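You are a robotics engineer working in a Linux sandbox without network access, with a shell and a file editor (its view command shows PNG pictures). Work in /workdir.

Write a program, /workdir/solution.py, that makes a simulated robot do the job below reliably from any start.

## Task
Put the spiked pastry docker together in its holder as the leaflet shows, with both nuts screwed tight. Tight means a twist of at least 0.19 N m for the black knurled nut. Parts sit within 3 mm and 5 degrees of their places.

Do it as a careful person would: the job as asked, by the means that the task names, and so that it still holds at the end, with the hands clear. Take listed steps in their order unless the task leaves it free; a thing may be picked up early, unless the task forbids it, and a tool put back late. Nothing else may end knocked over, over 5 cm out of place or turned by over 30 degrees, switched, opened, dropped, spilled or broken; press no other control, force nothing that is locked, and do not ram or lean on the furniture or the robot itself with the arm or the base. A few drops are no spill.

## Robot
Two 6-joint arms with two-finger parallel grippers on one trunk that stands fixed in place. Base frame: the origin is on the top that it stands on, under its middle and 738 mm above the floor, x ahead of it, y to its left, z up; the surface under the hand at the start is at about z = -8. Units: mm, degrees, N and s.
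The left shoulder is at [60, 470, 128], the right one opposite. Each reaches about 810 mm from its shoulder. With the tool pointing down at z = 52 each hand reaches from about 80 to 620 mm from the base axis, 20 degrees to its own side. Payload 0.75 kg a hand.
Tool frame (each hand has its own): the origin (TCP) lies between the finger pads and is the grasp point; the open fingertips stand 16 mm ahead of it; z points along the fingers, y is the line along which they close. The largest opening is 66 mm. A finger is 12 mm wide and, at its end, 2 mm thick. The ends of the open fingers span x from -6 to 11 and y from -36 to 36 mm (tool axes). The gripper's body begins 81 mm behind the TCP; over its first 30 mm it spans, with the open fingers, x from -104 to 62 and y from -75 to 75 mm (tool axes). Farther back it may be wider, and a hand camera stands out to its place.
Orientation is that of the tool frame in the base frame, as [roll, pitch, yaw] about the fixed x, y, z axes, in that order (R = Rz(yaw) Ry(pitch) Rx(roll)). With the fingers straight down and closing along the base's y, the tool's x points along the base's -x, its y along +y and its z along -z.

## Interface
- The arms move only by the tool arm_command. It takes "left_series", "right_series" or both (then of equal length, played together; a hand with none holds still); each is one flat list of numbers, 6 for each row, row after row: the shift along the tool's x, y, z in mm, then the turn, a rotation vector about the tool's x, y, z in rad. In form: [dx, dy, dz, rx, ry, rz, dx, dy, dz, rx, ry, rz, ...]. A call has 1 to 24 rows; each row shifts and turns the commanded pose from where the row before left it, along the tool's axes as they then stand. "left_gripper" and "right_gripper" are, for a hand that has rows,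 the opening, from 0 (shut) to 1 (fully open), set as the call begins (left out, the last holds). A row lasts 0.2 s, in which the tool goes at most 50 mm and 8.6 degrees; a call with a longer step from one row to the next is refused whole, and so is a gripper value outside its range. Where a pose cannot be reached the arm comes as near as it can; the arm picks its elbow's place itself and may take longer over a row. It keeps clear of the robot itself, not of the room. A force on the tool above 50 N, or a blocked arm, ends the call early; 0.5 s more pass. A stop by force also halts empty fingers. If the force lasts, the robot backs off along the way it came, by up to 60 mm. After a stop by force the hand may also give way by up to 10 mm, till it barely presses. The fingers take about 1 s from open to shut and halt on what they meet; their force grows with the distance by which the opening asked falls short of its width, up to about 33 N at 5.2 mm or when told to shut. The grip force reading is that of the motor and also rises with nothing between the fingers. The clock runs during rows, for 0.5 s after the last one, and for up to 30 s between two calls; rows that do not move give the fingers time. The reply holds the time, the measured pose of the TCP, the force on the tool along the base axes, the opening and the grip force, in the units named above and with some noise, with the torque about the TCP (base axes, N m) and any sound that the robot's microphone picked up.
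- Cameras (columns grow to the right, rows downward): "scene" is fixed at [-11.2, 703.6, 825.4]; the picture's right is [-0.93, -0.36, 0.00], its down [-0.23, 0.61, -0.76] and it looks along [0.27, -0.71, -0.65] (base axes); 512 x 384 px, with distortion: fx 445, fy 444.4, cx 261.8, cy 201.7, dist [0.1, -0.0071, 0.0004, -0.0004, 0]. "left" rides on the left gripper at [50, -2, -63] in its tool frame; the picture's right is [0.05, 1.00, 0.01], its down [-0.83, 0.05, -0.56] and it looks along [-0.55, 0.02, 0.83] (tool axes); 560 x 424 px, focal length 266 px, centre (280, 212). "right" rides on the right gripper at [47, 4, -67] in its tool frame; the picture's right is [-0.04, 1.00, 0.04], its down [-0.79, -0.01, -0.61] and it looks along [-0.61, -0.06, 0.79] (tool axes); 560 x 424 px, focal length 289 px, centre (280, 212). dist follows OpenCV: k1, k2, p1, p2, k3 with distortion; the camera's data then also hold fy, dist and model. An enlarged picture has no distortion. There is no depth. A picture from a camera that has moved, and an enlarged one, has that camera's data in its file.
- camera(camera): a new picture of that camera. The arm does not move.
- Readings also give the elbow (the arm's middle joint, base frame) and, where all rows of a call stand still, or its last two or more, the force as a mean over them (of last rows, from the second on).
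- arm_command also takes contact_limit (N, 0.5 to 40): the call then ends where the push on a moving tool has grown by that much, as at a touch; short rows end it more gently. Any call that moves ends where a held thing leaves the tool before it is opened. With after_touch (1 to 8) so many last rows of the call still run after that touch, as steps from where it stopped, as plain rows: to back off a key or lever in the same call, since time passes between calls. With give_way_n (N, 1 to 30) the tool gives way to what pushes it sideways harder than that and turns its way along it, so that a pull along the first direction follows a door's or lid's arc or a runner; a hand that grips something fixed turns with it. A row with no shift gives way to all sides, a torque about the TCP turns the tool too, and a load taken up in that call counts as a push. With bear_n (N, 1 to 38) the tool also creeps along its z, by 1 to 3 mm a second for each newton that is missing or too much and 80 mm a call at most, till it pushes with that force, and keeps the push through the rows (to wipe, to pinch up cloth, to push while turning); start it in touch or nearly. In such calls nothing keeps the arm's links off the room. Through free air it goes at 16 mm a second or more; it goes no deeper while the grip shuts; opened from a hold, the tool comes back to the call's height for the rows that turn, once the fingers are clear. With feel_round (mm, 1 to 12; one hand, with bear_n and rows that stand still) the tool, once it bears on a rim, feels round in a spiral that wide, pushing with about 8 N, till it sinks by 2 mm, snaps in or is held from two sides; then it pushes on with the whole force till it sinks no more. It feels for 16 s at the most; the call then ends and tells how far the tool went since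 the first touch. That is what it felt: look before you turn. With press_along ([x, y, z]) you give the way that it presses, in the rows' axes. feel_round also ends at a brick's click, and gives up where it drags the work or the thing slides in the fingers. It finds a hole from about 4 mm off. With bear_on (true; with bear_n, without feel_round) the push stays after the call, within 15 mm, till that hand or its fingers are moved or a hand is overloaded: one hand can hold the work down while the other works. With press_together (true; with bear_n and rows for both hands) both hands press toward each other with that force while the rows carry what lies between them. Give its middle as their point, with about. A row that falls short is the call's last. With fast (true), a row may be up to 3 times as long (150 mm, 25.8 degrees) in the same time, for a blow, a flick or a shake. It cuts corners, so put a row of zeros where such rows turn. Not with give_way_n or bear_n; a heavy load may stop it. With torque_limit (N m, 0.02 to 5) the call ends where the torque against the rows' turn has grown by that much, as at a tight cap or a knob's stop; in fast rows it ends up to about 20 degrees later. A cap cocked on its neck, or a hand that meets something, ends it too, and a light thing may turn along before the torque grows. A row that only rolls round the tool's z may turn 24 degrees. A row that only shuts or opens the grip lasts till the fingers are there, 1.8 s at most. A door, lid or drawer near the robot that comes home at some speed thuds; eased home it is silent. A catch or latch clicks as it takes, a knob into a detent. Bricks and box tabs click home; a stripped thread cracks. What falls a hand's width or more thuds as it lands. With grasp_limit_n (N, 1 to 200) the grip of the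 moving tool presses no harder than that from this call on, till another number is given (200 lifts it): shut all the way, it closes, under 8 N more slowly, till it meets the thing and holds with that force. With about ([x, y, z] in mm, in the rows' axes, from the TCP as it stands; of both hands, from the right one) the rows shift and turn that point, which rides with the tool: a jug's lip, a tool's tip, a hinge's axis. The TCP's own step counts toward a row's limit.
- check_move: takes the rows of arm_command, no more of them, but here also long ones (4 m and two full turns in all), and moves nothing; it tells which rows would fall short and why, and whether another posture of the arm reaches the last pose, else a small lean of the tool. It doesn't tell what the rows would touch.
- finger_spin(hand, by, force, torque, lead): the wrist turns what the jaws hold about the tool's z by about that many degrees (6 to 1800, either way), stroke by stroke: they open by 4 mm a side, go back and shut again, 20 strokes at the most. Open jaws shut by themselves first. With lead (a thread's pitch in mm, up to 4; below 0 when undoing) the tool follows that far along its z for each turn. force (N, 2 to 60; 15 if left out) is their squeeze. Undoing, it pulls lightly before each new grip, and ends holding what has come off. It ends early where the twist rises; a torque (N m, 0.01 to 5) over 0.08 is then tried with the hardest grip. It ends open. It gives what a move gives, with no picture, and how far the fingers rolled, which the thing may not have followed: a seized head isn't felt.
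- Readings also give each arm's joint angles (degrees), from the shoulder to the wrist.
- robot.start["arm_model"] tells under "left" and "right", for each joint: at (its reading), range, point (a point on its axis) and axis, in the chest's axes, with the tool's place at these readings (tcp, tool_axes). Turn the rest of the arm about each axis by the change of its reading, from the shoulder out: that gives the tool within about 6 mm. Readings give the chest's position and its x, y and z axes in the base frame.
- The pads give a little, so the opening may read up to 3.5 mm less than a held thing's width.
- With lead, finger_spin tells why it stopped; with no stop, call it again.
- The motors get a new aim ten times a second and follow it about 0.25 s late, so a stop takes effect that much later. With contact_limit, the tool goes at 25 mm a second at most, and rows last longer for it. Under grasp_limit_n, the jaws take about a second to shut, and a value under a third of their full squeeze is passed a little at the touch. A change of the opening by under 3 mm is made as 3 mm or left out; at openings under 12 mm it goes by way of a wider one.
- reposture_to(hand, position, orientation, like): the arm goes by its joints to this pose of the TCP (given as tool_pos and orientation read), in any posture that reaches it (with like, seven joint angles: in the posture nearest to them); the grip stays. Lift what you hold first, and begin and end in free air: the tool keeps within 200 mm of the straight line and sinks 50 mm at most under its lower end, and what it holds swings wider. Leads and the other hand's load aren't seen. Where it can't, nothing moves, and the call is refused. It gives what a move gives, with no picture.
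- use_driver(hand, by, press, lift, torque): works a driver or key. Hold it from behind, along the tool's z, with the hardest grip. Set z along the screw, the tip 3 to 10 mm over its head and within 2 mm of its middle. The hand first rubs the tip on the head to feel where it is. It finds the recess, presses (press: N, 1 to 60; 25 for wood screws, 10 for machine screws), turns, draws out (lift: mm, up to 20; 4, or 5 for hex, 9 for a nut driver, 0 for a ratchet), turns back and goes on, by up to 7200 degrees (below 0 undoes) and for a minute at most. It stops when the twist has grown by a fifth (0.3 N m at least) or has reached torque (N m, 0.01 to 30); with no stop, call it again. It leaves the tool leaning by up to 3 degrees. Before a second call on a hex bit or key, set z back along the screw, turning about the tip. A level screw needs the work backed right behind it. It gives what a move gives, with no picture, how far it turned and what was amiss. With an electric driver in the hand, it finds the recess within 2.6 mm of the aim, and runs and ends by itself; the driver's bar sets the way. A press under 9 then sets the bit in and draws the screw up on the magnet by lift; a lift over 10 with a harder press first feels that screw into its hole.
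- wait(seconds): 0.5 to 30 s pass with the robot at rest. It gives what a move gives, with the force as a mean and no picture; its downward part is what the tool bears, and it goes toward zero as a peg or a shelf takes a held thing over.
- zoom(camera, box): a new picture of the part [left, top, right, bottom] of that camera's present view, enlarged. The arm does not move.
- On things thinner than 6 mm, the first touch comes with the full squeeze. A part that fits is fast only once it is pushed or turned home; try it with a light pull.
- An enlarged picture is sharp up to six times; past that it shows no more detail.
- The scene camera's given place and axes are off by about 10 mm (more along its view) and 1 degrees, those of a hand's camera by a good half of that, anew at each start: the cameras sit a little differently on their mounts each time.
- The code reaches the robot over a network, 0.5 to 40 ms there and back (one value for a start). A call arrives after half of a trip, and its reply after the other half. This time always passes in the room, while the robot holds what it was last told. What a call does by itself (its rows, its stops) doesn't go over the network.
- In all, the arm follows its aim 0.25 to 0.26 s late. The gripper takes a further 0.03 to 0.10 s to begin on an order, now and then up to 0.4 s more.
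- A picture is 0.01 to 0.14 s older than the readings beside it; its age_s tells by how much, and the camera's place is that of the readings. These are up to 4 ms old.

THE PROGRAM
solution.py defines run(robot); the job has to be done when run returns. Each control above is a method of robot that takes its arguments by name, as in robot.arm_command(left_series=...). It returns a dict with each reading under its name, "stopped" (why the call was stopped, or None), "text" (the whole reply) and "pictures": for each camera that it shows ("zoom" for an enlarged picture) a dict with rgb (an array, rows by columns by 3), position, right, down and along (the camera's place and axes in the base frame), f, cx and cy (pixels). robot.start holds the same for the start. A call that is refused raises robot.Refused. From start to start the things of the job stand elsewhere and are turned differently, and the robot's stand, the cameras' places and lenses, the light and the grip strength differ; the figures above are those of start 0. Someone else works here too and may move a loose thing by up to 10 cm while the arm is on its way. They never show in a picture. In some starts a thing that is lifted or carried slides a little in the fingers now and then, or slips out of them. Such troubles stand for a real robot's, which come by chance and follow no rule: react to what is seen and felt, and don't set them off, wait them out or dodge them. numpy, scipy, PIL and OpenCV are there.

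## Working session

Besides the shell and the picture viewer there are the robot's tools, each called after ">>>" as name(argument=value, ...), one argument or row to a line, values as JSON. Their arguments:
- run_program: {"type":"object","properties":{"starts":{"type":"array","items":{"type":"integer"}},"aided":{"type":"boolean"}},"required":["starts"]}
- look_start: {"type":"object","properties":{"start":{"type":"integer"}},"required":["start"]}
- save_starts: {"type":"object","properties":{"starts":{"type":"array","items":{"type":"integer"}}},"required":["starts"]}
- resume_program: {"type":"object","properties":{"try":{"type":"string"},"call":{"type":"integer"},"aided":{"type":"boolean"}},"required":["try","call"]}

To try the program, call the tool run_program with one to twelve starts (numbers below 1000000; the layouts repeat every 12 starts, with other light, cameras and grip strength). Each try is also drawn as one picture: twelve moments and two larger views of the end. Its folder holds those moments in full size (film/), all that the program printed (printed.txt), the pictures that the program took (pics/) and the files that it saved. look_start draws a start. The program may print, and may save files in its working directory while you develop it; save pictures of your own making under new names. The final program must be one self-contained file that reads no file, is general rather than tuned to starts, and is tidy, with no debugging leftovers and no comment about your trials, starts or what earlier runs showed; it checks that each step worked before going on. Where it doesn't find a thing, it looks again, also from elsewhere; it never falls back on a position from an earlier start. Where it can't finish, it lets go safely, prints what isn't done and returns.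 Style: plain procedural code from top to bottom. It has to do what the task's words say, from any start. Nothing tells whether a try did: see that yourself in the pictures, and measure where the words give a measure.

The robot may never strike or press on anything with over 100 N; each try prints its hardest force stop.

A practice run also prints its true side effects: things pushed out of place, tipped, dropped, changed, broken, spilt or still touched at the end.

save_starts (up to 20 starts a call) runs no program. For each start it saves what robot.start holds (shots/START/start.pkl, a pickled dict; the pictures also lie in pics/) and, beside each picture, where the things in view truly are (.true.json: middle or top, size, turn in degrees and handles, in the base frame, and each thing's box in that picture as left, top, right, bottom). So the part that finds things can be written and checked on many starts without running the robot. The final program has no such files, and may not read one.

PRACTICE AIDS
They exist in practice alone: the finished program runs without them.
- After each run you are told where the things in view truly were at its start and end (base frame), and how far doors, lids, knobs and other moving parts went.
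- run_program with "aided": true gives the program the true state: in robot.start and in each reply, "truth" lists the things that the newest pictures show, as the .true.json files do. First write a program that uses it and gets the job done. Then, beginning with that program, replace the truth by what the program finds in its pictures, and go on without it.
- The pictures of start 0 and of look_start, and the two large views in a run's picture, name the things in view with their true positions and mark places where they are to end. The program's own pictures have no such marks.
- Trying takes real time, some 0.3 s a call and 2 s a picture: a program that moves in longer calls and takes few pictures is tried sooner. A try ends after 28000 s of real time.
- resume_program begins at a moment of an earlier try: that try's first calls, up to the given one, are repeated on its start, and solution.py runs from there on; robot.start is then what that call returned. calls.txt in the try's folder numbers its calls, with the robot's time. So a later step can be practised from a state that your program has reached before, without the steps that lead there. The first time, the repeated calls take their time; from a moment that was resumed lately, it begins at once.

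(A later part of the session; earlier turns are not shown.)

View /workdir/dev/a.png

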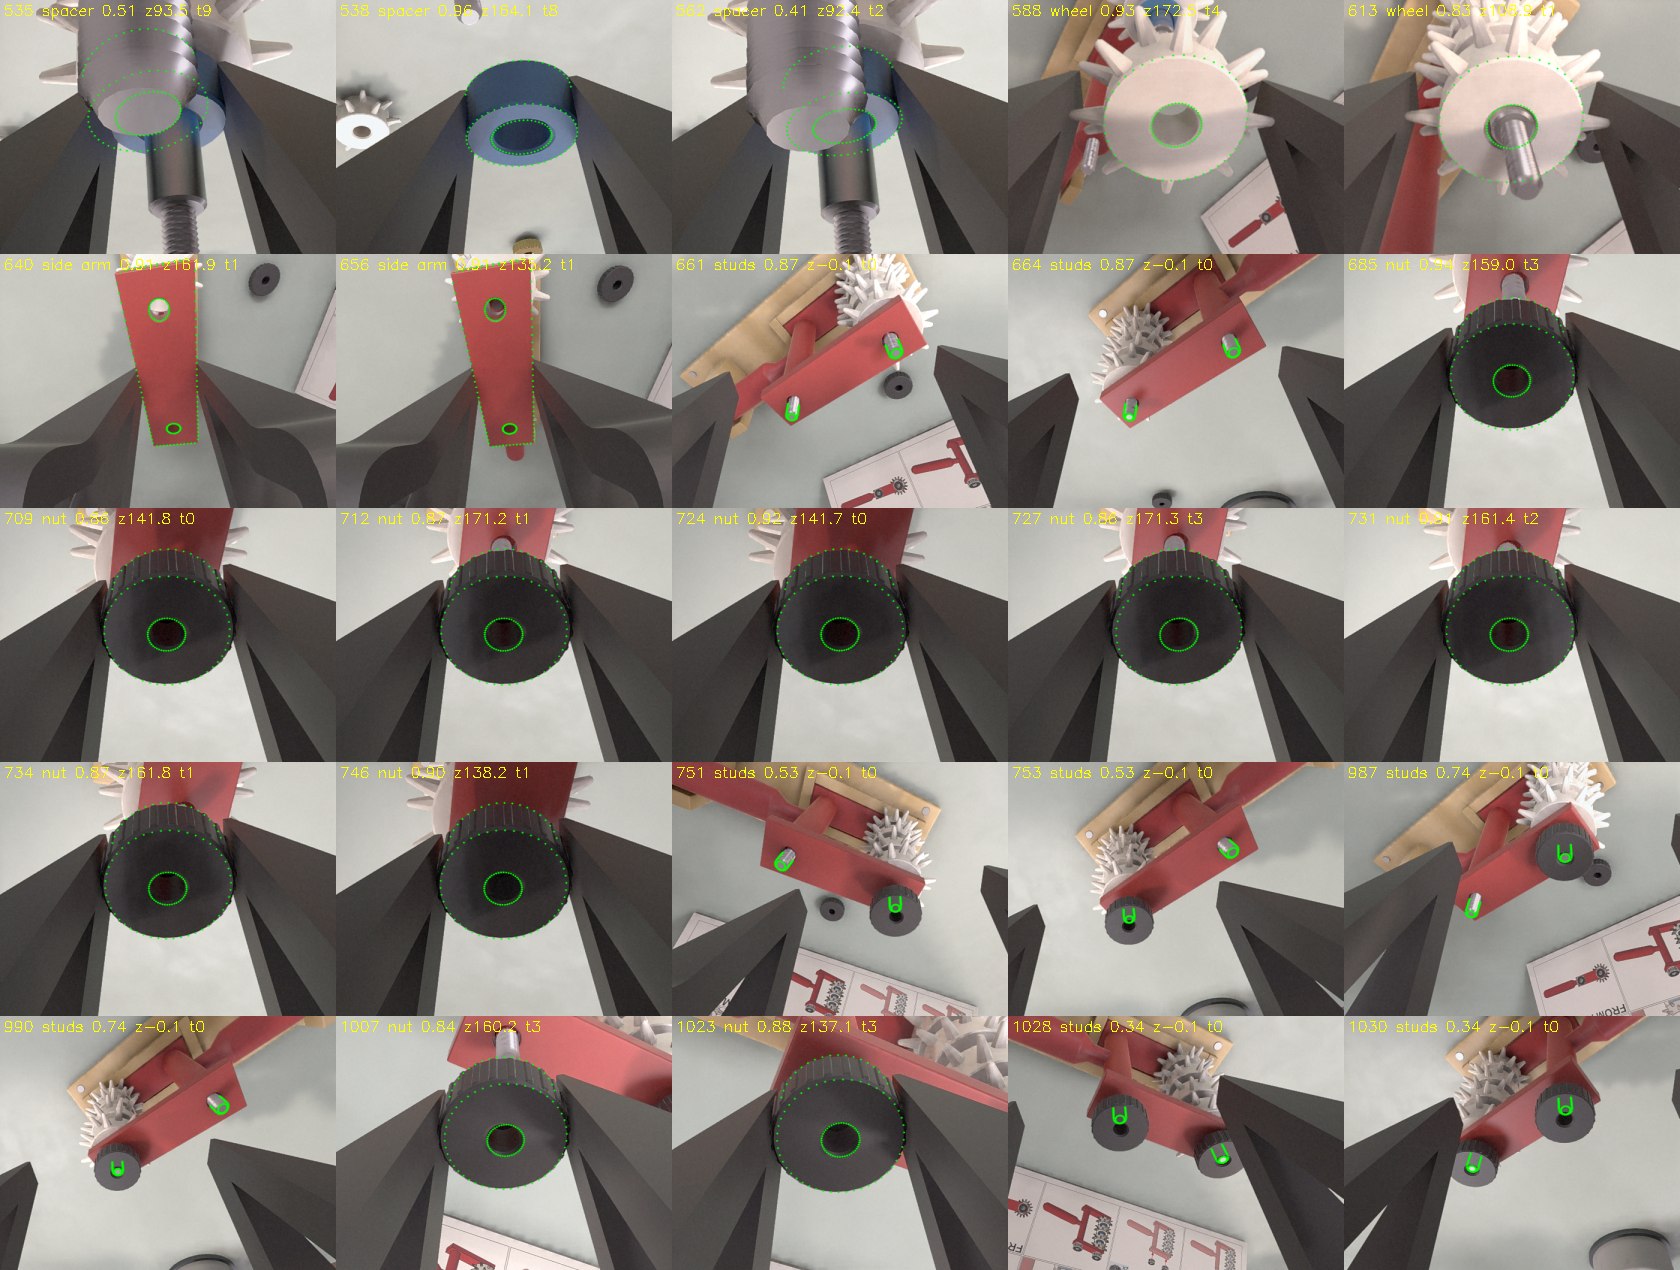

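```bash
cd /workdir/dev && wc -l main.py && sed -n 1,400p main.py
```

```text
1106 main.py
"""Puts the spiked pastry docker together in its holder.

Both hand cameras survey the table. Their sightings give the places of the parts and also the errors of
the arms and cameras. Then four wheels with a spacer between each two go on the axle, the side arm goes
over both studs, and a nut is screwed tight on each stud.

Lengths are in mm, with z = 0 on the table top. A pose is a 4 x 4 matrix. That of a part lies in the
middle of its top face and includes the kit's scale; that of the frame lies on the table under the axle,
with x toward the post.
"""
from contextlib import suppress
from itertools import combinations, product
from types import SimpleNamespace as Record

import cv2
import numpy as np
from scipy.spatial import KDTree
from scipy.spatial.transform import Rotation

# The kit at scale 1. The grip is the opening that the fingers read when they hold the part.
PARTS = {"wheel": Record(radius=16.8, height=16, hole=5.9, grip=48.5, lies=16),
         "spacer": Record(radius=10.8, height=10, hole=5.9, grip=20, lies=10),
         "nut": Record(radius=12.6, height=14, hole=3.8, grip=24.5, lies=14),
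         "side arm": Record(radius=43, height=8, hole=3.7, grip=25, lies=23)}
STACK = ["wheel", "spacer", "wheel", "spacer", "wheel", "spacer", "wheel"]
STUDS = {"axle": 0, "post": 60}
BAR_TOP, SHOULDER, SIDE_ARM_TOP, STUD_TIP, NUT_TOP = 18, 114, 122, 135, 136
TIGHT, TIGHT_ENOUGH = 0.33, 0.23  # N m beyond the wrist's friction; the lower one counts where the pads slip
SHIFTS = [(0, 0, 0), (0, 0, 0), (1.3, 0, 0), (-1.3, 0, 0), (0, 1.3, 0), (0, -1.3, 0)]  # for one attempt after another

# The hand in tool axes. For the fingers, y counts from the pad.
PAD = np.array([3, 0, 15.5])
FINGER_CORNERS = np.array([(x, y, 16.5) for x in (-2.5, 9) for y in (-0.5, 3.5)]
                          + [(x, y, z) for x, z in ((-38, -65), (21, -40)) for y in (6, 29)])
FINGER_BOXES = np.array([[(-6, 0, 5), (11, 7, 16)], [(-13, 0, -10), (15, 14, 5)],
                         [(-21, 3, -30), (20, 23, -10)], [(-28, 6, -73), (28, 27, -30)]])
BODY_BOXES = np.array([[(-21, 0, -101), (21, 75, -73)], [(-26, 0, -103), (31, 75, -96)],
                       [(19, 0, -98), (62, 17, -73)], [(-42, 0, -230), (20, 28, -87)],
                       [(-117, 0, -140), (-40, 26, -96)]])
LOAD_BOX = np.array([[(-40, 0, 0), (46, 26, 19)]])

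# Postures of the six moving joints; the same angles mirror the pose for the other arm.
JOINTS = [0, 1, 3, 4, 5, 6]
PARK = np.radians([-10, -25, 100, 0, 100, 0])
SURVEY = np.radians([[55, -5, 80, 20, 110, 65], [55, -20, 95, 10, 70, 115], [70, 5, 70, -10, 70, 145],
                     [70, 10, 65, 15, 85, 155], [0, -20, 95, 25, 85, 145], [0, -20, 95, 30, 115, 45],
                     [50, 30, 45, 15, 110, -5], [60, -5, 95, -25, 65, -90], [65, 15, 60, -35, 110, -110],
                     [70, -5, 85, -25, 115, -125], [5, -5, 80, -25, 115, -100]])

# Likely size of an arm's errors: joint offsets, joint sag, base shift and turn, camera shift and turn.
DOUBT = np.r_[1, 1, 1, 3, 3, 3, 0.01, 0.5, 0.5, 0.3, 0.3, 0.01, 6, 6, 8, 0.7, 0.7, 0.7, 5, 5, 10, 0.6, 0.6, 0.6]

MAP_CORNER, MAP_SIZE = np.array([0, -780]), (700, 1560)  # top views, one pixel a mm
ACROSS = np.linspace(-8, 8, 161)  # how far to each side of an outline its edge is sought


# ---------------------------------------------------------------- poses

def rigid(shift=(0, 0, 0), degrees=(0, 0, 0)):
    pose = np.eye(4)
    pose[:3, :3] = cv2.Rodrigues(np.radians(degrees))[0]
    pose[:3, 3] = shift
    return pose


def pose_of(axes, place):
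    return rigid(place, Rotation.from_matrix(np.transpose(axes)).as_rotvec(degrees=True))


def level_pose(place, yaw=0, scale=1):
    return rigid(place, (0, 0, yaw)) @ np.diag([scale, scale, scale, 1])


def hand_pose(place, yaw, lean, point):
    """The downward tool pose that brings a point, given in tool axes, to a place."""
    return level_pose(place, yaw) @ rigid(degrees=(0, 180 + lean, 0)) @ rigid(-np.asarray(point))


def raised(pose, by):
    return rigid((0, 0, by)) @ pose


def nudged(pose, step):
    """The pose shifted (mm), turned about its origin (degrees) and scaled (percent)."""
    moved = pose.copy()
    moved[:3, :3] = rigid(degrees=step[3:6])[:3, :3] @ pose[:3, :3] * (1 + step[6] / 100)
    moved[:3, 3] += step[:3]
    return moved


def apply(pose, points):
    return points @ pose[:3, :3].T + pose[:3, 3]


def yaw_of(pose):
    return np.degrees(np.arctan2(pose[1, 0], pose[0, 0]))


def scale_of(pose):
    return np.linalg.norm(pose[:3, 0])


def tilt_of(pose):
    return np.degrees(np.arctan2(np.linalg.norm(pose[:2, 2]), abs(pose[2, 2])))


def apart(pose, other):
    return np.linalg.norm(pose[:2, 3] - other[:2, 3])


def miss(goal, now):
    turn = Rotation.from_matrix(goal[:3, :3] @ now[:3, :3].T).as_rotvec()
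    return np.r_[goal[:3, 3] - now[:3, 3], turn]


# ---------------------------------------------------------------- the arms

def read_pose(reply, name):
    turn = Rotation.from_euler("xyz", reply[name + "_orientation"], degrees=True)
    return rigid(reply[name + "_tool_pos"], turn.as_rotvec(degrees=True))


def make_arm(robot, name):
    model, picture = robot.start["arm_model"][name], robot.start["pictures"][name]
    chest = np.round(robot.start["chest position"])
    tool = pose_of(model["tool_axes"], model["tcp"] + chest)
    axes, points = np.array(model["axis"])[JOINTS], np.array(model["point"])[JOINTS] + chest
    axes /= np.linalg.norm(axes, axis=1, keepdims=True)
    side = np.sign(axes[0, 2])
    axes[5], points[5] = side * tool[:3, 2], tool[:3, 3]
    twists = np.zeros((6, 4, 4))
    twists[:, :3, :3] = np.cross(np.eye(3), axes[:, None])
    twists[:, :3, 3] = np.cross(points, axes)
    camera = pose_of([picture["right"], picture["down"], picture["along"]], picture["position"])
    start = np.radians(model["at"])[JOINTS]
    arm = Record(robot=robot, name=name, side=side, twists=twists, start=start, aim=start, tool=tool,
                 shoulder=points[1], limits=np.radians(model["range"])[JOINTS], errors=np.zeros(len(DOUBT)),
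                 mount=np.linalg.inv(read_pose(robot.start, name)) @ camera, focal=picture["f"],
                 size=np.array(picture["rgb"].shape[1::-1]), load=None)
    take_readings(arm, robot.start)
    return arm


def chain(arm, q):
    """The tool's pose and Jacobian as the robot reckons them, for one posture or many."""
    pose, twists = np.broadcast_to(np.eye(4), np.shape(q)[:-1] + (4, 4)), []
    for twist, angle in zip(arm.twists, (q - arm.start).T[..., None, None]):
        twists.append(pose @ twist @ np.linalg.inv(pose))
        pose = pose @ (np.eye(4) + np.sin(angle) * twist + (1 - np.cos(angle)) * (twist @ twist))
    pose, twists = pose @ arm.tool, np.array(twists)
    columns = np.concatenate([(twists @ pose)[..., :3, 3], twists[..., [2, 0, 1], [1, 2, 0]]], -1)
    return pose, np.moveaxis(columns, 0, -1)


def tool_pose(arm, q=None, errors=None):
    """Where the tool truly is at these joint readings."""
    q, errors = arm.q if q is None else q, arm.errors if errors is None else errors
    lever = chain(arm, q)[1][..., 2, :] / 300
    pose = chain(arm, q + np.radians(errors[:6] + errors[6:12] * lever))[0]
    return rigid(arm.shoulder + errors[12:15], errors[15:18]) @ rigid(-arm.shoulder) @ pose


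def camera_pose(arm, q, errors):
    return tool_pose(arm, q, errors) @ arm.mount @ rigid(errors[18:21], errors[21:24])


def posture(arm, goal, q=None):
    """The joint readings that put the tool at the goal, or None."""
    reach = apply(goal, np.array([0, 0, -200])) - arm.shoulder
    if np.linalg.norm(reach) > 615:
        return None
    if q is None:
        waist = np.arctan2(reach[1], reach[0])
        wrist = (waist - np.radians(yaw_of(goal))) % (2 * np.pi) - np.pi
        q = np.array([arm.side * waist, 0.2, 1.5, 0, 1.4, arm.side * wrist])
    weight = np.array([0.005] * 3 + [1] * 3)
    for _ in range(25):
        off = miss(goal, tool_pose(arm, q)) * weight
        if np.linalg.norm(off) < 1e-4:
            within = np.all((arm.limits[:, 0] + 0.07 < q) & (q < arm.limits[:, 1] - 0.07))
            return q if within and q[2] > 0.4 and q[4] > 0.4 else None
        slopes = chain(arm, q)[1] * weight[:, None]
        step = np.linalg.solve(slopes.T @ slopes + 1e-4 * np.eye(6), slopes.T @ off)
        q = q + step / max(1, 2 * np.abs(step).max())
    return None


def take_readings(arm, reply):
    """Keeps the readings, with the coarsely given joint angles refined by the tool's pose."""
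    q = np.radians(reply[arm.name + "_joint angles"])[JOINTS]
    pose, jacobian = chain(arm, q)
    weight = np.r_[[25] * 3, [2000] * 9]
    wanted = np.r_[miss(read_pose(reply, arm.name), pose), np.zeros(6)] * weight
    arm.q = q + np.linalg.lstsq(np.r_[jacobian, np.eye(6)] * weight[:, None], wanted, rcond=None)[0]
    arm.push = reply[arm.name + "_force"][2]
    arm.twist = -pose[:3, 2] @ reply[arm.name + "_torque"]
    arm.gap = reply[arm.name + "_finger_gap"]


def resynchronise(arm):
    """Makes the robot's commanded pose the measured one again."""
    pose = chain(arm, arm.q)[0]
    angles = Rotation.from_matrix(pose[:3, :3]).as_euler("xyz", degrees=True)
    with suppress(arm.robot.Refused):
        take_readings(arm, arm.robot.reposture_to(hand=arm.name, position=pose[:3, 3].tolist(), orientation=angles.tolist(),
                                                  like=np.insert(np.degrees(arm.q), 2, 0).tolist()))


def drive(arm, path, gap=None):
    """Commands one posture a row. False where the robot ended the move early."""
    options = {} if gap is None else {arm.name + "_gripper": float(min(1, gap / 66))}
    for first in range(0, len(path), 24):
        stretch = np.array([arm.aim, *path[first:first + 24]])
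        poses = chain(arm, stretch)[0]
        steps = np.linalg.inv(poses[:-1]) @ poses[1:]
        rows = np.c_[steps[:, :3, 3], Rotation.from_matrix(steps[:, :3, :3]).as_rotvec()]
        options[arm.name + "_series"] = rows.round(7).ravel().tolist()
        reply = arm.robot.arm_command(**options)
        take_readings(arm, reply)
        astray = "out of reach" in reply["text"] or np.abs(stretch[-1] - arm.q).max() > 0.12
        if astray and not reply["stopped"]:
            resynchronise(arm)
        if astray or reply["stopped"]:
            arm.aim = arm.q
            return False
        arm.aim = stretch[-1]
    return True


def between(arm, begin, end, stride=40):
    """Postures from one to another, close enough to each other for one row each."""
    poses = chain(arm, np.linspace(begin, end, 11))[0]
    steps = np.array([miss(b, a) for a, b in zip(poses, poses[1:])]).reshape(10, 2, 3)
    turn = 0.4 if np.array_equal(begin[:5], end[:5]) else 0.14
    rows = int((np.linalg.norm(steps, axis=2) * 10 / [stride, turn]).max()) + 1
    return list(np.linspace(begin, end, rows + 1)[1:])


def grip(arm, gap):
    drive(arm, [arm.aim], gap)
    drive(arm, [arm.aim])


def roll(arm, degrees):
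    """Turns the wrist; a positive angle tightens."""
    return drive(arm, between(arm, arm.aim, arm.aim + np.radians([0, 0, 0, 0, 0, arm.side * degrees])))


def plumb(arm, q, by, stride=20):
    """Postures straight up or down from q. Past the arm's reach, the shoulder alone lifts."""
    rows = int(abs(by) / stride) + 1
    path = [q]
    for _ in range(rows):
        following = posture(arm, raised(tool_pose(arm, path[-1]), by / rows), path[-1])
        if following is None:
            following = path[-1] + np.eye(6)[1] * by / rows / chain(arm, path[-1])[1][2, 1]
        path += between(arm, path[-1], following)
    return path[1:]


def lift(arm, by, stride=15):
    return drive(arm, plumb(arm, arm.aim, by, stride))


def correct(arm, goal):
    """One step of feedback. Small sideways errors are left to the wrist, whose joints stick least."""
    off, jacobian = miss(goal, tool_pose(arm)), chain(arm, arm.q)[1]
    strain = jacobian[:2] @ (arm.aim - arm.q)
    if np.linalg.norm(strain) > 9 and strain @ off[:2] > 0:  # something holds the tool sideways
        off[:2] = 0
    if np.linalg.norm(off[:2]) > 2.5 or np.linalg.norm(off[3:5]) > 0.02:
        step = 0.8 * np.linalg.solve(jacobian, off)
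    else:
        step = np.linalg.solve(jacobian, off * [0, 0, 1, 0, 0, 0])
        step[3:] += 0.7 * np.linalg.solve(jacobian[[0, 1, 5], 3:], off[[0, 1, 5]])
    return drive(arm, between(arm, arm.aim, arm.aim + step, 6))


def settle(arm, goal, within, slack=2.5):
    """Corrects the aim till the tool is at the goal, with some slack in height. False where it stays well off."""
    for _ in range(12):
        off = miss(goal, tool_pose(arm))
        if np.linalg.norm(off[:2]) < within and abs(off[2]) < slack and np.linalg.norm(off[3:]) < 0.02:
            return True
        if not correct(arm, raised(goal, -off[2] * (abs(off[2]) < slack))) or arm.push > 25:
            return False
    return apart(goal, tool_pose(arm)) < 2


def lower(arm, goal, stride):
    """Goes down to the goal in short steps. Where the tool meets something, it eases off and returns False."""
    free, eased = [], arm.aim
    for _ in range(60):
        above = tool_pose(arm)[2, 3] - goal[2, 3]
        if above < 0.7:
            return True
        step = min(stride, 0.6 + 0.7 * above)
        if not correct(arm, raised(goal, above - step)):
            return False
        if above - (tool_pose(arm)[2, 3] - goal[2, 3]) > 0.6 * step and arm.push < 20:
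            free, eased = free + [arm.push], arm.aim
        elif arm.push > (np.median(free) + 5 if free else 15):
            break
    drive(arm, between(arm, arm.aim, eased))
    return False


# ---------------------------------------------------------------- pictures

def project(view, points):
    local = (points - view.pose[:3, 3]) @ view.pose[:3, :3]
    return local[..., :2] / np.maximum(local[..., 2:], 1) * view.focal + view.centre


def sample(image, pixels):
    return cv2.remap(image, pixels.clip(-9, 9999).astype(np.float32), None, cv2.INTER_LINEAR)


def place_view(view):
    """Works out where the camera was, and which pixels the fingers leave free."""
    view.pose = camera_pose(view.arm, view.q, view.arm.errors)
    view.free = np.pad(np.ones(np.subtract(view.rgb.shape[:2], 8), np.uint8), 4)
    for side in (-1, 1):
        corners = (FINGER_CORNERS + [0, view.gap / 2, 0]) * [1, side, 1]
        pixels = project(view, apply(tool_pose(view.arm, view.q), corners))
        cv2.fillConvexPoly(view.free, cv2.convexHull(pixels.astype(np.int32)), 0)
    return view


def make_view(arm, picture):
    return place_view(Record(arm=arm, q=arm.q, gap=arm.gap, rgb=picture["rgb"], focal=picture["f"],
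                             centre=np.array([picture["cx"], picture["cy"]]) - 0.5))


def look(arm):
    return make_view(arm, arm.robot.camera(camera=arm.name)["pictures"][arm.name])


def look_closely(arm, point, radius):
    local = apply(np.linalg.inv(camera_pose(arm, arm.q, arm.errors)), point)
    half = radius * arm.focal * np.linalg.norm(local) / local[2] ** 2
    half = arm.size * np.clip(half / arm.size[1], 1 / 12, 1 / 2)
    middle = np.clip(local[:2] / local[2] * arm.focal + arm.size / 2, half, arm.size - half)
    box = np.r_[middle - half, middle + half].round().astype(int).tolist()
    return make_view(arm, arm.robot.zoom(camera=arm.name, box=box)["pictures"]["zoom"])


def top_view(view, height):
    """The picture as it would lie on a level plane, and where it shows that plane steeply enough."""
    eye = view.pose[:3, 3] - np.r_[MAP_CORNER, height]
    lens = np.array([[view.focal, 0, view.centre[0]], [0, view.focal, view.centre[1]], [0, 0, 1]])
    warp = lens @ view.pose[:3, :3].T @ np.c_[np.eye(3)[:, :2], -eye]
    rgb, free = (cv2.warpPerspective(image, warp, MAP_SIZE, flags=cv2.INTER_LINEAR | cv2.WARP_INVERSE_MAP)
                 for image in (view.rgb, view.free))
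    return rgb, free & cv2.circle(np.zeros_like(free), (int(eye[0]), int(eye[1])), int(1.25 * eye[2]), 1, -1)


def tints(rgb):
    """Lightness, blueness and redness, each on a log scale; wood doesn't count as red."""
    red, green, blue = np.moveaxis(np.log(rgb.astype(np.float32) + 10), -1, 0)
    return (red + green + blue) / 3, blue - red, red - green - 0.7 * np.maximum(0, green - blue)


def tints_at(view, pose, curve):
    return tints(sample(view.rgb, project(view, apply(pose, curve[:, :3]))[None])[0])


# ---------------------------------------------------------------- outlines
# A curve is an array of rows: a point and the direction along the curve.

def circle(radius, height, x=0, count=48):
    angles = np.linspace(0, 2 * np.pi, count, endpoint=False)
    out = np.c_[np.cos(angles), np.sin(angles), np.zeros(count)]
    return np.c_[radius * out + [x, 0, height], np.cross([0, 0, 1], out)]


def segment(begin, end, count):
    along = np.subtract(end, begin)
    return np.c_[np.linspace(begin, end, count + 2)[1:-1], np.tile(along / np.linalg.norm(along), (count, 1))]


def bar(height, x=0):
    corners = [(x - 43, -13, height), (x + 43, -13, height), (x + 43, 13, height), (x - 43, 13, height)]
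    return np.vstack([segment(corners[i - 1], corners[i], 28 if i % 2 else 12) for i in range(4)])


def flanks(radius, low, high, eye):
    """The two lines along which the eye sees past an upright rod."""
    toward = np.arctan2(eye[1], eye[0])
    spread = np.arccos(min(1, radius / np.hypot(eye[1], eye[0])))
    feet = [(radius * np.cos(angle), radius * np.sin(angle)) for angle in (toward - spread, toward + spread)]
    return np.vstack([segment((*foot, low), (*foot, high), 16) for foot in feet])


def facing(curve, eye):
    return (np.cross(curve[:, 3:], [0, 0, 1]) * (eye - curve[:, :3])).sum(1) > 0


def stud(eye):
    rim = circle(3, -1, count=24)
```

```bash
cd /workdir/dev && sed -n 400,780p main.py
```

```text
    rim = circle(3, -1, count=24)
    return np.r_[circle(2.15, 0, count=24), rim[~facing(rim, eye)], flanks(3, -12, -1, eye)]


def upright(name, eye):
    """The axle or the post, from its stud's tip down."""
    radius, shoulder = 5 if name == "axle" else 9, SHOULDER - STUD_TIP - 0.7
    return np.r_[stud(eye), circle(radius, shoulder, count=4 * radius), flanks(radius, -65, shoulder, eye)]


def outline(kind, eye):
    """The edges that a thing shows to an eye, all in the thing's own axes."""
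    if kind in STUDS:
        return upright(kind, eye)
    tips = {name: np.array([x, 0, STUD_TIP, 0, 0, 0]) for name, x in STUDS.items()}
    if kind == "studs":
        return np.vstack([stud(eye - tip[:3]) + tip for tip in tips.values()])
    if kind == "frame":
        return np.vstack([bar(BAR_TOP, 30)] + [upright(name, eye - tip[:3]) + tip for name, tip in tips.items()])
    size = PARTS[kind]
    if kind == "side arm":
        top, holes = bar(0), np.r_[circle(size.hole, 0, -30, 32), circle(size.hole, 0, 30, 32)]
    else:
        top, holes = circle(size.radius, 0), circle(size.hole, 0)
    foot = (top - [0, 0, size.height, 0, 0, 0])[facing(top, eye) & (kind != "wheel")]
    return np.r_[top, holes, foot]


def edges(view, image, kind, pose):
    """For each point of the outline: how it moves with the pose, the edges across it, whether it shows."""
    curve = outline(kind, apply(np.linalg.inv(pose), view.pose[:3, 3]))
    pixels = project(view, apply(pose, curve[:, :3]))
    normals = (project(view, apply(pose, curve[:, :3] + curve[:, 3:] / 100)) - pixels)[:, ::-1] * [1, -1]
    normals /= np.linalg.norm(normals, axis=1, keepdims=True) + 1e-9
    per_mm = view.focal / apply(np.linalg.inv(view.pose) @ pose, curve[:, :3])[:, 2].mean()
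    moves = np.array([project(view, apply(nudged(pose, step), curve[:, :3])) for step in np.eye(7) / 10])
    slopes = ((moves - pixels) * normals).sum(2).T * 10 / per_mm
    line, step = pixels[:, None] + normals[:, None] * ACROSS[:, None] * per_mm, 1.2 * normals[:, None]
    contrast = np.linalg.norm(sample(image, line + step) - sample(image, line - step), axis=2)
    crest = contrast >= cv2.dilate(contrast, np.ones((1, 7)))
    strength = crest * sample(view.free, line) * np.maximum(0, contrast - 0.25) / (contrast + 0.75)
    shown = sample(view.free, pixels[:, None])[:, 0] > 0
    return slopes[shown], strength[shown], shown


def fit(views, kind, pose, spread):
    """Moves the pose, by about the spread (see nudged), till its outline lies on the pictures' edges.

    Returns it with the share of the outline that found an edge.
    """
    spread, dice, moved = np.array(spread, float), np.random.default_rng(0), np.zeros(7)
    images = [cv2.GaussianBlur(np.sqrt(view.rgb.astype(np.float32)), (0, 0), 1) for view in views]
    for share, slack in ((1, 0.7), (0.5, 0.5), (0.2, 0.3), (0, 0.35), (0, 0.25), (0, 0.25)):
        found = [edges(view, image, kind, pose) for view, image in zip(views, images)]
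        slopes, strength, shown = map(np.concatenate, zip(*found))
        if shown.mean() < 0.35:
            return pose, 0
        slopes = slopes * spread
        if share:
            bell = np.exp(-0.5 * (ACROSS[None, 60:101] / slack) ** 2)
            near = np.minimum(0.8, cv2.filter2D(strength, -1, bell))
            tries = dice.uniform(-share, share, (3000, 7)) * (spread > 0)
            columns = (tries @ slopes.T * 10 + 80.5).clip(0, 160).astype(np.uint8)
            score = near[np.arange(len(near)), columns].mean(1) - 0.01 * ((moved + tries) ** 2).sum(1)
            step = tries[score.argmax()]
        else:
            pull = strength * np.exp(-0.5 * (ACROSS / slack) ** 2)
            weighted = slopes.T * pull.max(1)
            step = np.linalg.solve(weighted @ slopes + 0.1 * np.eye(7),
                                   weighted @ ACROSS[pull.argmax(1)] - 0.1 * moved)
        pose, moved = nudged(pose, step * spread), moved + step
    return pose, (strength[:, np.abs(ACROSS) < 0.45].max(1) > 0.15).mean()


# ---------------------------------------------------------------- finding things

def ring(radius):
    return cv2.circle(np.zeros((2 * radius + 1,) * 2, np.uint8), (radius, radius), radius, 1)


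def ring_mean(image, radius):
    return cv2.filter2D(image, -1, ring(radius) / ring(radius).sum())


def candidates(view):
    """Kinds and rough poses of whatever looks like a loose part in a wide picture."""
    rgb, shown = top_view(view, 12)
    usable = cv2.erode(shown, np.ones((31, 31)))
    if not usable.any():
        return []
    light, blue, red = tints(rgb)
    hub = cv2.erode(light, ring(11))
    dark = cv2.dilate(light + (np.abs(red) + np.abs(blue)) / 2, ring(8))
    scores = {"wheel": np.minimum(hub - ring_mean(light, 2), 2 * (hub - ring_mean(light, 23)) + 0.15),
              "spacer": cv2.erode(blue, ring(8)) - np.maximum(ring_mean(blue, 19), np.median(blue[usable > 0])),
              "nut": (cv2.erode(light, ring(22)) + ring_mean(light, 22)) / 2 - dark}
    found = []
    for (kind, score), top in zip(scores.items(), (13, 15, 19)):
        score = score * usable
        for _ in range(5):
            best, spot = cv2.minMaxLoc(score)[1::2]
            if best > 0.18:
                found.append((kind, level_pose(np.r_[MAP_CORNER + spot, top])))
                cv2.circle(score, spot, 20, 0, -1)
    reds = (red > np.median(red[usable > 0]) + 0.45) & shown
    for contour in cv2.findContours(reds, cv2.RETR_EXTERNAL, cv2.CHAIN_APPROX_NONE)[0]:
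        middle, sides, yaw = cv2.minAreaRect(contour)
        if 70 < max(sides) < 115 and 20 < min(sides) < 45:
            found.append(("side arm", level_pose(np.r_[MAP_CORNER + middle, 16], yaw + 90 * (sides[0] < sides[1]),
                                                 max(sides) / 88)))
    return found


def slid(view, pose, ratio):
    """The pose that looks the same from that many times as far."""
    eye = view.pose[:3, 3]
    return level_pose(eye, 0, ratio) @ rigid(-eye) @ pose


def at_height(view, pose, height):
    return slid(view, pose, (view.pose[2, 3] - height) / (view.pose[2, 3] - pose[2, 3]))


def recognise(view, kind, guess):
    """The pose of such a part near the guess, or None. A wheel's x runs along one of its upper spikes."""
    size = PARTS[kind]
    pose, support = fit([view], kind, guess, (5, 5, 0, 0, 0, 6 * (kind == "side arm"), 12))
    face = tints_at(view, pose, circle(min(11, (size.radius + size.hole) / 2), 0))[0]
    plain = np.subtract(*np.percentile(face, [75, 25])) < 0.15
    if support < (0.75 if not plain else 0.38 if kind == "wheel" else 0.5):
        return None
    if kind == "wheel":
        upper, under = (np.mean([tints_at(view, pose, circle(radius, height, count=240))[0]
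                                 for radius in (19, 21, 23)], 0).reshape(8, 30).mean(0) for height in (-3, -11))
        spikes = upper + np.roll(under, 15) / 2
        return pose @ rigid(degrees=(0, 0, 1.5 * spikes.argmax())) if spikes.max() - spikes.mean() > 0.17 else None
    return pose


def sightings(arm, view, kinds):
    """Each part of these kinds in a wide picture, as its kind, an enlarged view and its pose there."""
    for kind, guess in candidates(view):
        if kind in kinds:
            close = look_closely(arm, guess[:3, 3], PARTS[kind].radius + 22)
            pose = recognise(close, kind, guess)
            if pose is not None:
                yield kind, close, pose


def keep_sighting(job, view, kind, pose, height):
    job.sightings.append(Record(arm=view.arm, q=view.q, kind=kind, height=height,
                                local=np.linalg.inv(view.pose) @ pose))


def sighted_places(job, errors):
    """Where each line of sight comes down to its thing's height, given both arms' errors."""
    places = np.zeros((len(job.sightings), 3))
    for arm, own_errors in zip(job.arms, errors.reshape(2, -1)):
        own = [seen for seen in job.sightings if seen.arm is arm]
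        if own:
            cameras = camera_pose(arm, np.array([seen.q for seen in own]), own_errors)
            rays = np.einsum("nij,nj->ni", cameras[:, :3, :3], [seen.local[:3, 3] for seen in own])
            drop = job.scale * np.array([seen.height for seen in own]) - cameras[:, 2, 3]
            places[[seen.arm is arm for seen in job.sightings]] = cameras[:, :3, 3] + rays * (drop / rays[:, 2])[:, None]
    return places


def calibrate(job, widths):
    """Finds the arms' errors that make the sightings of each thing coincide, and returns the sighted poses.

    Sightings count as the same thing when they are about a width apart; the widths narrow in turn.
    """
    doubt, errors = np.r_[DOUBT, DOUBT], np.r_[job.arms[0].errors, job.arms[1].errors]
    kinds = np.array([seen.kind for seen in job.sightings])
    noise = np.array([0.05 + np.linalg.norm(seen.local[:3, 3]) / 1400 for seen in job.sightings])
    for width in widths:
        places = sighted_places(job, errors)[:, :2]
        distances = np.linalg.norm(places[:, None] - places, axis=2)
        same = np.exp(-0.5 * (distances / width) ** 2) * (kinds[:, None] == kinds) / noise ** 2
        scatter = (np.eye(len(kinds)) - same / same.sum(1, keepdims=True)) / (noise[:, None] + width / 12)
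        slopes = np.array([100 * (scatter @ (sighted_places(job, errors + step)[:, :2] - places)).ravel()
                           for step in np.diag(doubt) / 100])
        errors = errors - doubt * np.linalg.solve(slopes @ slopes.T + np.eye(len(doubt)),
                                                  slopes @ (scatter @ places).ravel() + errors / doubt)
    job.arms[0].errors, job.arms[1].errors = errors.reshape(2, -1)
    poses = []
    for seen in job.sightings:
        camera = Record(pose=camera_pose(seen.arm, seen.q, seen.arm.errors))
        poses.append(at_height(camera, camera.pose @ seen.local, seen.height * job.scale))
    job.scale = np.median([scale_of(pose) for pose in poses])
    return poses


def mean_top_view(views, height, tint):
    total, count = 0, 0
    for view in views:
        rgb, shown = top_view(view, height)
        value = tints(rgb)[tint]
        if shown.any():
            total, count = total + shown * np.minimum(0.7, value - np.median(value[shown > 0])), count + shown
    return total / (count + np.float32(1))


def find_frame(job, views):
    """The frame's rough pose: red all up the post, with the handle on one side and the bar on the other."""
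    post, handle, foot = (cv2.blur(mean_top_view(views, height * job.scale, 2), (15, 15)) for height in (100, 60, 17))
    best = (0, None)
    for _ in range(5):
        redness, spot = cv2.minMaxLoc(post)[1::2]
        cv2.circle(post, spot, 40, 0, -1)
        for yaw in range(0, 360, 2):
            pose = level_pose(np.r_[MAP_CORNER + spot, 0], yaw, job.scale) @ rigid((-60, 0, 0))
            along = [sample(image, apply(pose, segment((x, 0, 0), (x + 60, 0, 0), 12)[:, :3])[None, :, :2] - MAP_CORNER).mean()
                     for image, x in ((handle, 110), (foot, -8))]
            best = max(best, (min(redness, *along) + sum(along), pose), key=lambda entry: entry[0])
    return best[1] if best[0] > 1 else None


def printed_points(views):
    """Points above the table at which two pictures show the same detail."""
    sift, found, points = cv2.SIFT_create(600, contrastThreshold=0.02), [], [np.zeros((0, 3))]
    for view in views:
        keys, looks = sift.detectAndCompute(cv2.cvtColor(view.rgb, cv2.COLOR_RGB2GRAY), view.free)
        if len(keys) > 1:
            rays = np.c_[cv2.KeyPoint_convert(keys) - view.centre, [view.focal] * len(keys)] @ view.pose[:3, :3].T
            found.append((view.pose[:3, 3], rays / np.linalg.norm(rays, axis=1, keepdims=True), looks))
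    for (eye, rays, looks), (other_eye, other_rays, other_looks) in combinations(found, 2):
        for best, second in cv2.BFMatcher().knnMatch(looks, other_looks, 2):
            ray, other = rays[best.queryIdx], other_rays[best.trainIdx]
            if best.distance < 0.8 * second.distance and ray @ other < 0.99:
                far, other_far = np.linalg.lstsq(np.c_[ray, -other], other_eye - eye, rcond=None)[0]
                point = eye + far * ray
                if np.linalg.norm(point - other_eye - other_far * other) < 1.5 and 80 < far < 700 and point[2] > 25:
                    points.append(point)
    return np.vstack(points)


def find_leaflets(views):
    """Points that cover the standing leaflets: leaning planes full of print."""
    points, dice, covers = printed_points(views), np.random.default_rng(0), [np.zeros((0, 3))]
    while len(points) > 40:
        face = np.zeros(len(points), bool)
        for first, second, third in points[dice.integers(len(points), size=(600, 3))]:
            normal = np.cross(second - first, third - first)
            if 0.2 * np.linalg.norm(normal) < abs(normal[2]) < 0.7 * np.linalg.norm(normal):
                near = np.abs((points - first) @ normal) < 3 * np.linalg.norm(normal)
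                near &= np.linalg.norm(points - np.median(points[near], 0), axis=1) < 380
                face = max(face, near, key=np.sum)
        if face.sum() < 40:
            break
        middle = points[face].mean(0)
        normal = np.linalg.svd(points[face] - middle, full_matrices=False)[2][2]
        along = np.cross([0, 0, 1], normal) / np.linalg.norm(normal[:2])
        upward = np.cross(normal, along) / np.linalg.norm(normal[:2])
        spans = np.sort((points[face] - middle) @ along)
        spans = max(np.split(spans, np.flatnonzero(np.diff(spans) > 70) + 1), key=len)
        covers.append([middle + span * along + (height - middle[2]) * upward
                       for span in np.linspace(spans[0] - 15, spans[-1] + 15, 36) for height in range(0, 271, 10)])
        points = points[~face & (KDTree(covers[-1]).query(points)[0] > 40)]
    return np.vstack(covers)


# ---------------------------------------------------------------- keeping clear

def block(low, high):
    return np.array(list(product(*(np.linspace(a, b, int((b - a) / 10) + 1 + (b > a)) for a, b in zip(low, high)))))


def rod(radius, low, high, x=0, y=0):
    rings = [circle(radius, z, x, 8 + radius // 2)[:, :3] for z in np.linspace(low, high, int((high - low) / 10) + 2)]
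    return np.vstack(rings) + [0, y, 0]


def robot_points(job):
    """Points that cover the arms' feet and the camera pole between them."""
    points = [rod(48, 0, 70, 15), rod(32, 70, 330, 10)]
    for x, y, _ in (arm.shoulder for arm in job.arms):
        points += [rod(80, 10, 100, x, y), rod(60, 100, 170, x, y)]
    return np.vstack(points)


def obstacles(job, but=None):
    points = [job.fixed]
    if job.frame is not None:
        holder = [block((-28, -34, 10), (190, 34, 10)), block((-21, -21, 18), (81, 21, 18)),
                  block((135, -23, 20), (160, 23, 70)), block((70, -11, 60), (187, 11, 74)),
                  rod(9, 18, SHOULDER, 60), rod(5, 18, SHOULDER), rod(3, SHOULDER, STUD_TIP), rod(3, SHOULDER, STUD_TIP, 60)]
        points.append(apply(job.frame, np.vstack(holder)))
    for part in job.loose + job.mounted:
        if part is not but:
            size = PARTS[part.kind]
            cover = block((-43, -13, 0), (43, 13, 0)) if part.kind == "side arm" else rod(int(size.grip / 2 + 1), -8, 0)
            points.append(apply(part.pose, cover))
    return np.vstack(points)


def clearance(pose, gap, points, loaded=False):
    """The room between the hand and the nearest of the points, 60 mm at most."""
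    local = apply(np.linalg.inv(pose), points[np.linalg.norm(points[:, :2] - pose[:2, 3], axis=1) < 230])
    local[:, 1] = np.abs(local[:, 1])
    boxes = np.r_[FINGER_BOXES + [0, gap / 2, 0], BODY_BOXES, LOAD_BOX[:loaded]]
    outside = np.maximum(0, np.maximum(boxes[:, 0] - local[:, None], local[:, None] - boxes[:, 1]))
    return np.sqrt((outside ** 2).sum(2).min(initial=3600))


def travel(job, arm, goal, gap=None):
    """Moves to a posture over the lowest way that is clear, with the other arm out of the way."""
    for other in job.arms:
        if other is not arm and goal is not PARK and np.abs(other.aim - PARK).max() > 0.1:
            travel(job, other, PARK)
    points, loaded = obstacles(job), arm.load is not None
    ends = tool_pose(arm, np.array([arm.aim, goal]))
    needed = min(25, *(clearance(pose, 66, points, loaded) - 3 for pose in ends))
    lowest = np.clip(ends[:, 2, 3].max(), 130 if apart(*ends) > 60 else 60, 260)
    for height in np.linspace(lowest, 320, 6):
        up, down = ([q] + (plumb(arm, q, height - pose[2, 3]) if height > pose[2, 3] else [])
                    for q, pose in zip((arm.aim, goal), ends))
        poses = tool_pose(arm, np.array(between(arm, up[-1], down[-1], 15)))
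        if all(clearance(pose, 66, points, loaded) > max(needed, 12) for pose in poses):
            break
    return drive(arm, up[1:] + between(arm, up[-1], down[-1], 30 if loaded else 40) + down[::-1], gap)


def best_posture(arm, poses, gap, points, room=20):
    """Of tool poses, the one that is upright, roomy and easy to reach: its cost, itself and its posture."""
    rated = []
    for pose in poses:
        if np.linalg.norm(apply(pose, np.array([0, 0, -200])) - arm.shoulder) < 615:
            free = clearance(pose, gap, points)
            if free > min(4, room / 5):
                rated.append((tilt_of(pose) + 2 * max(0, room - free), pose))
    best = (np.inf, None, None)
    for cost, pose in sorted(rated, key=lambda entry: entry[0]):
        q = posture(arm, pose) if cost < best[0] else None
        if q is not None and (q[2] > 0.75 or pose[2, 3] > 100):
            cost += 30 * max(0, 0.9 - q[2]) + abs(q[5] - arm.q[5]) + 20 * max(0, abs(q[5]) - 2.7)
            best = min(best, (cost, pose, q), key=lambda entry: entry[0])
    return best


# ---------------------------------------------------------------- the survey

def survey(job):
    """Calibrates both arms and finds the parts, the frame and what stands around them."""
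    views = []
    for shift in (0, 0.12):
        for arm, q in product(job.arms[::-1], SURVEY + shift * np.array([-1, 0, 0, 0, -1, 0.5])):
            travel(job, arm, q, 66)
            views.append(look(arm))
            for kind, view, pose in sightings(arm, views[-1], PARTS):
                keep_sighting(job, view, kind, pose, PARTS[kind].lies)
        if len(job.sightings) < 20:
            continue
        poses, job.loose = calibrate(job, [60, 50, 40, 30, 25, 20, 15, 10, 6, 3, 2, 1.5]), []
        for seen, pose in zip(job.sightings, poses):
            if sum(apart(pose, other) < 3 for other in poses) > 1:
                add_loose(job, seen.kind, pose)
        job.frame = find_frame(job, [place_view(view) for view in views])
        if job.frame is not None and job.loose:
            job.fixed = np.vstack([job.fixed, find_leaflets(views)])
            light = cv2.GaussianBlur(mean_top_view(views, 8, 0), (0, 0), 2)
            marked = np.abs(light - cv2.GaussianBlur(light, (0, 0), 12)) > 0.08
            marks = 4 * np.argwhere(marked[::4, ::4])[:, ::-1] + MAP_CORNER
            job.clutter = marks[KDTree([part.pose[:2, 3] for part in job.loose]).query(marks)[0] > 40]
            return
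    raise RuntimeError("the docker's frame and parts weren't found")


def add_loose(job, kind, pose):
    part = Record(kind=kind, pose=level_pose(pose[:3, 3], yaw_of(pose), job.scale), misses=0)
    job.loose = [other for other in job.loose if apart(other.pose, pose) > 14] + [part]


def on_frame(job, x, height):
    return level_pose(apply(job.frame, np.array([x, 0, height])), yaw_of(job.frame), job.scale)


def face(job, arm, place, yaws, point):
    """Brings a place to a point before the open hand, looking toward the handiest of the yaws."""
    poses = [hand_pose(place, yaw, lean, point) for yaw in yaws for lean in (0, 15, -15)]
    q = best_posture(arm, poses, 66, obstacles(job))[2]
```

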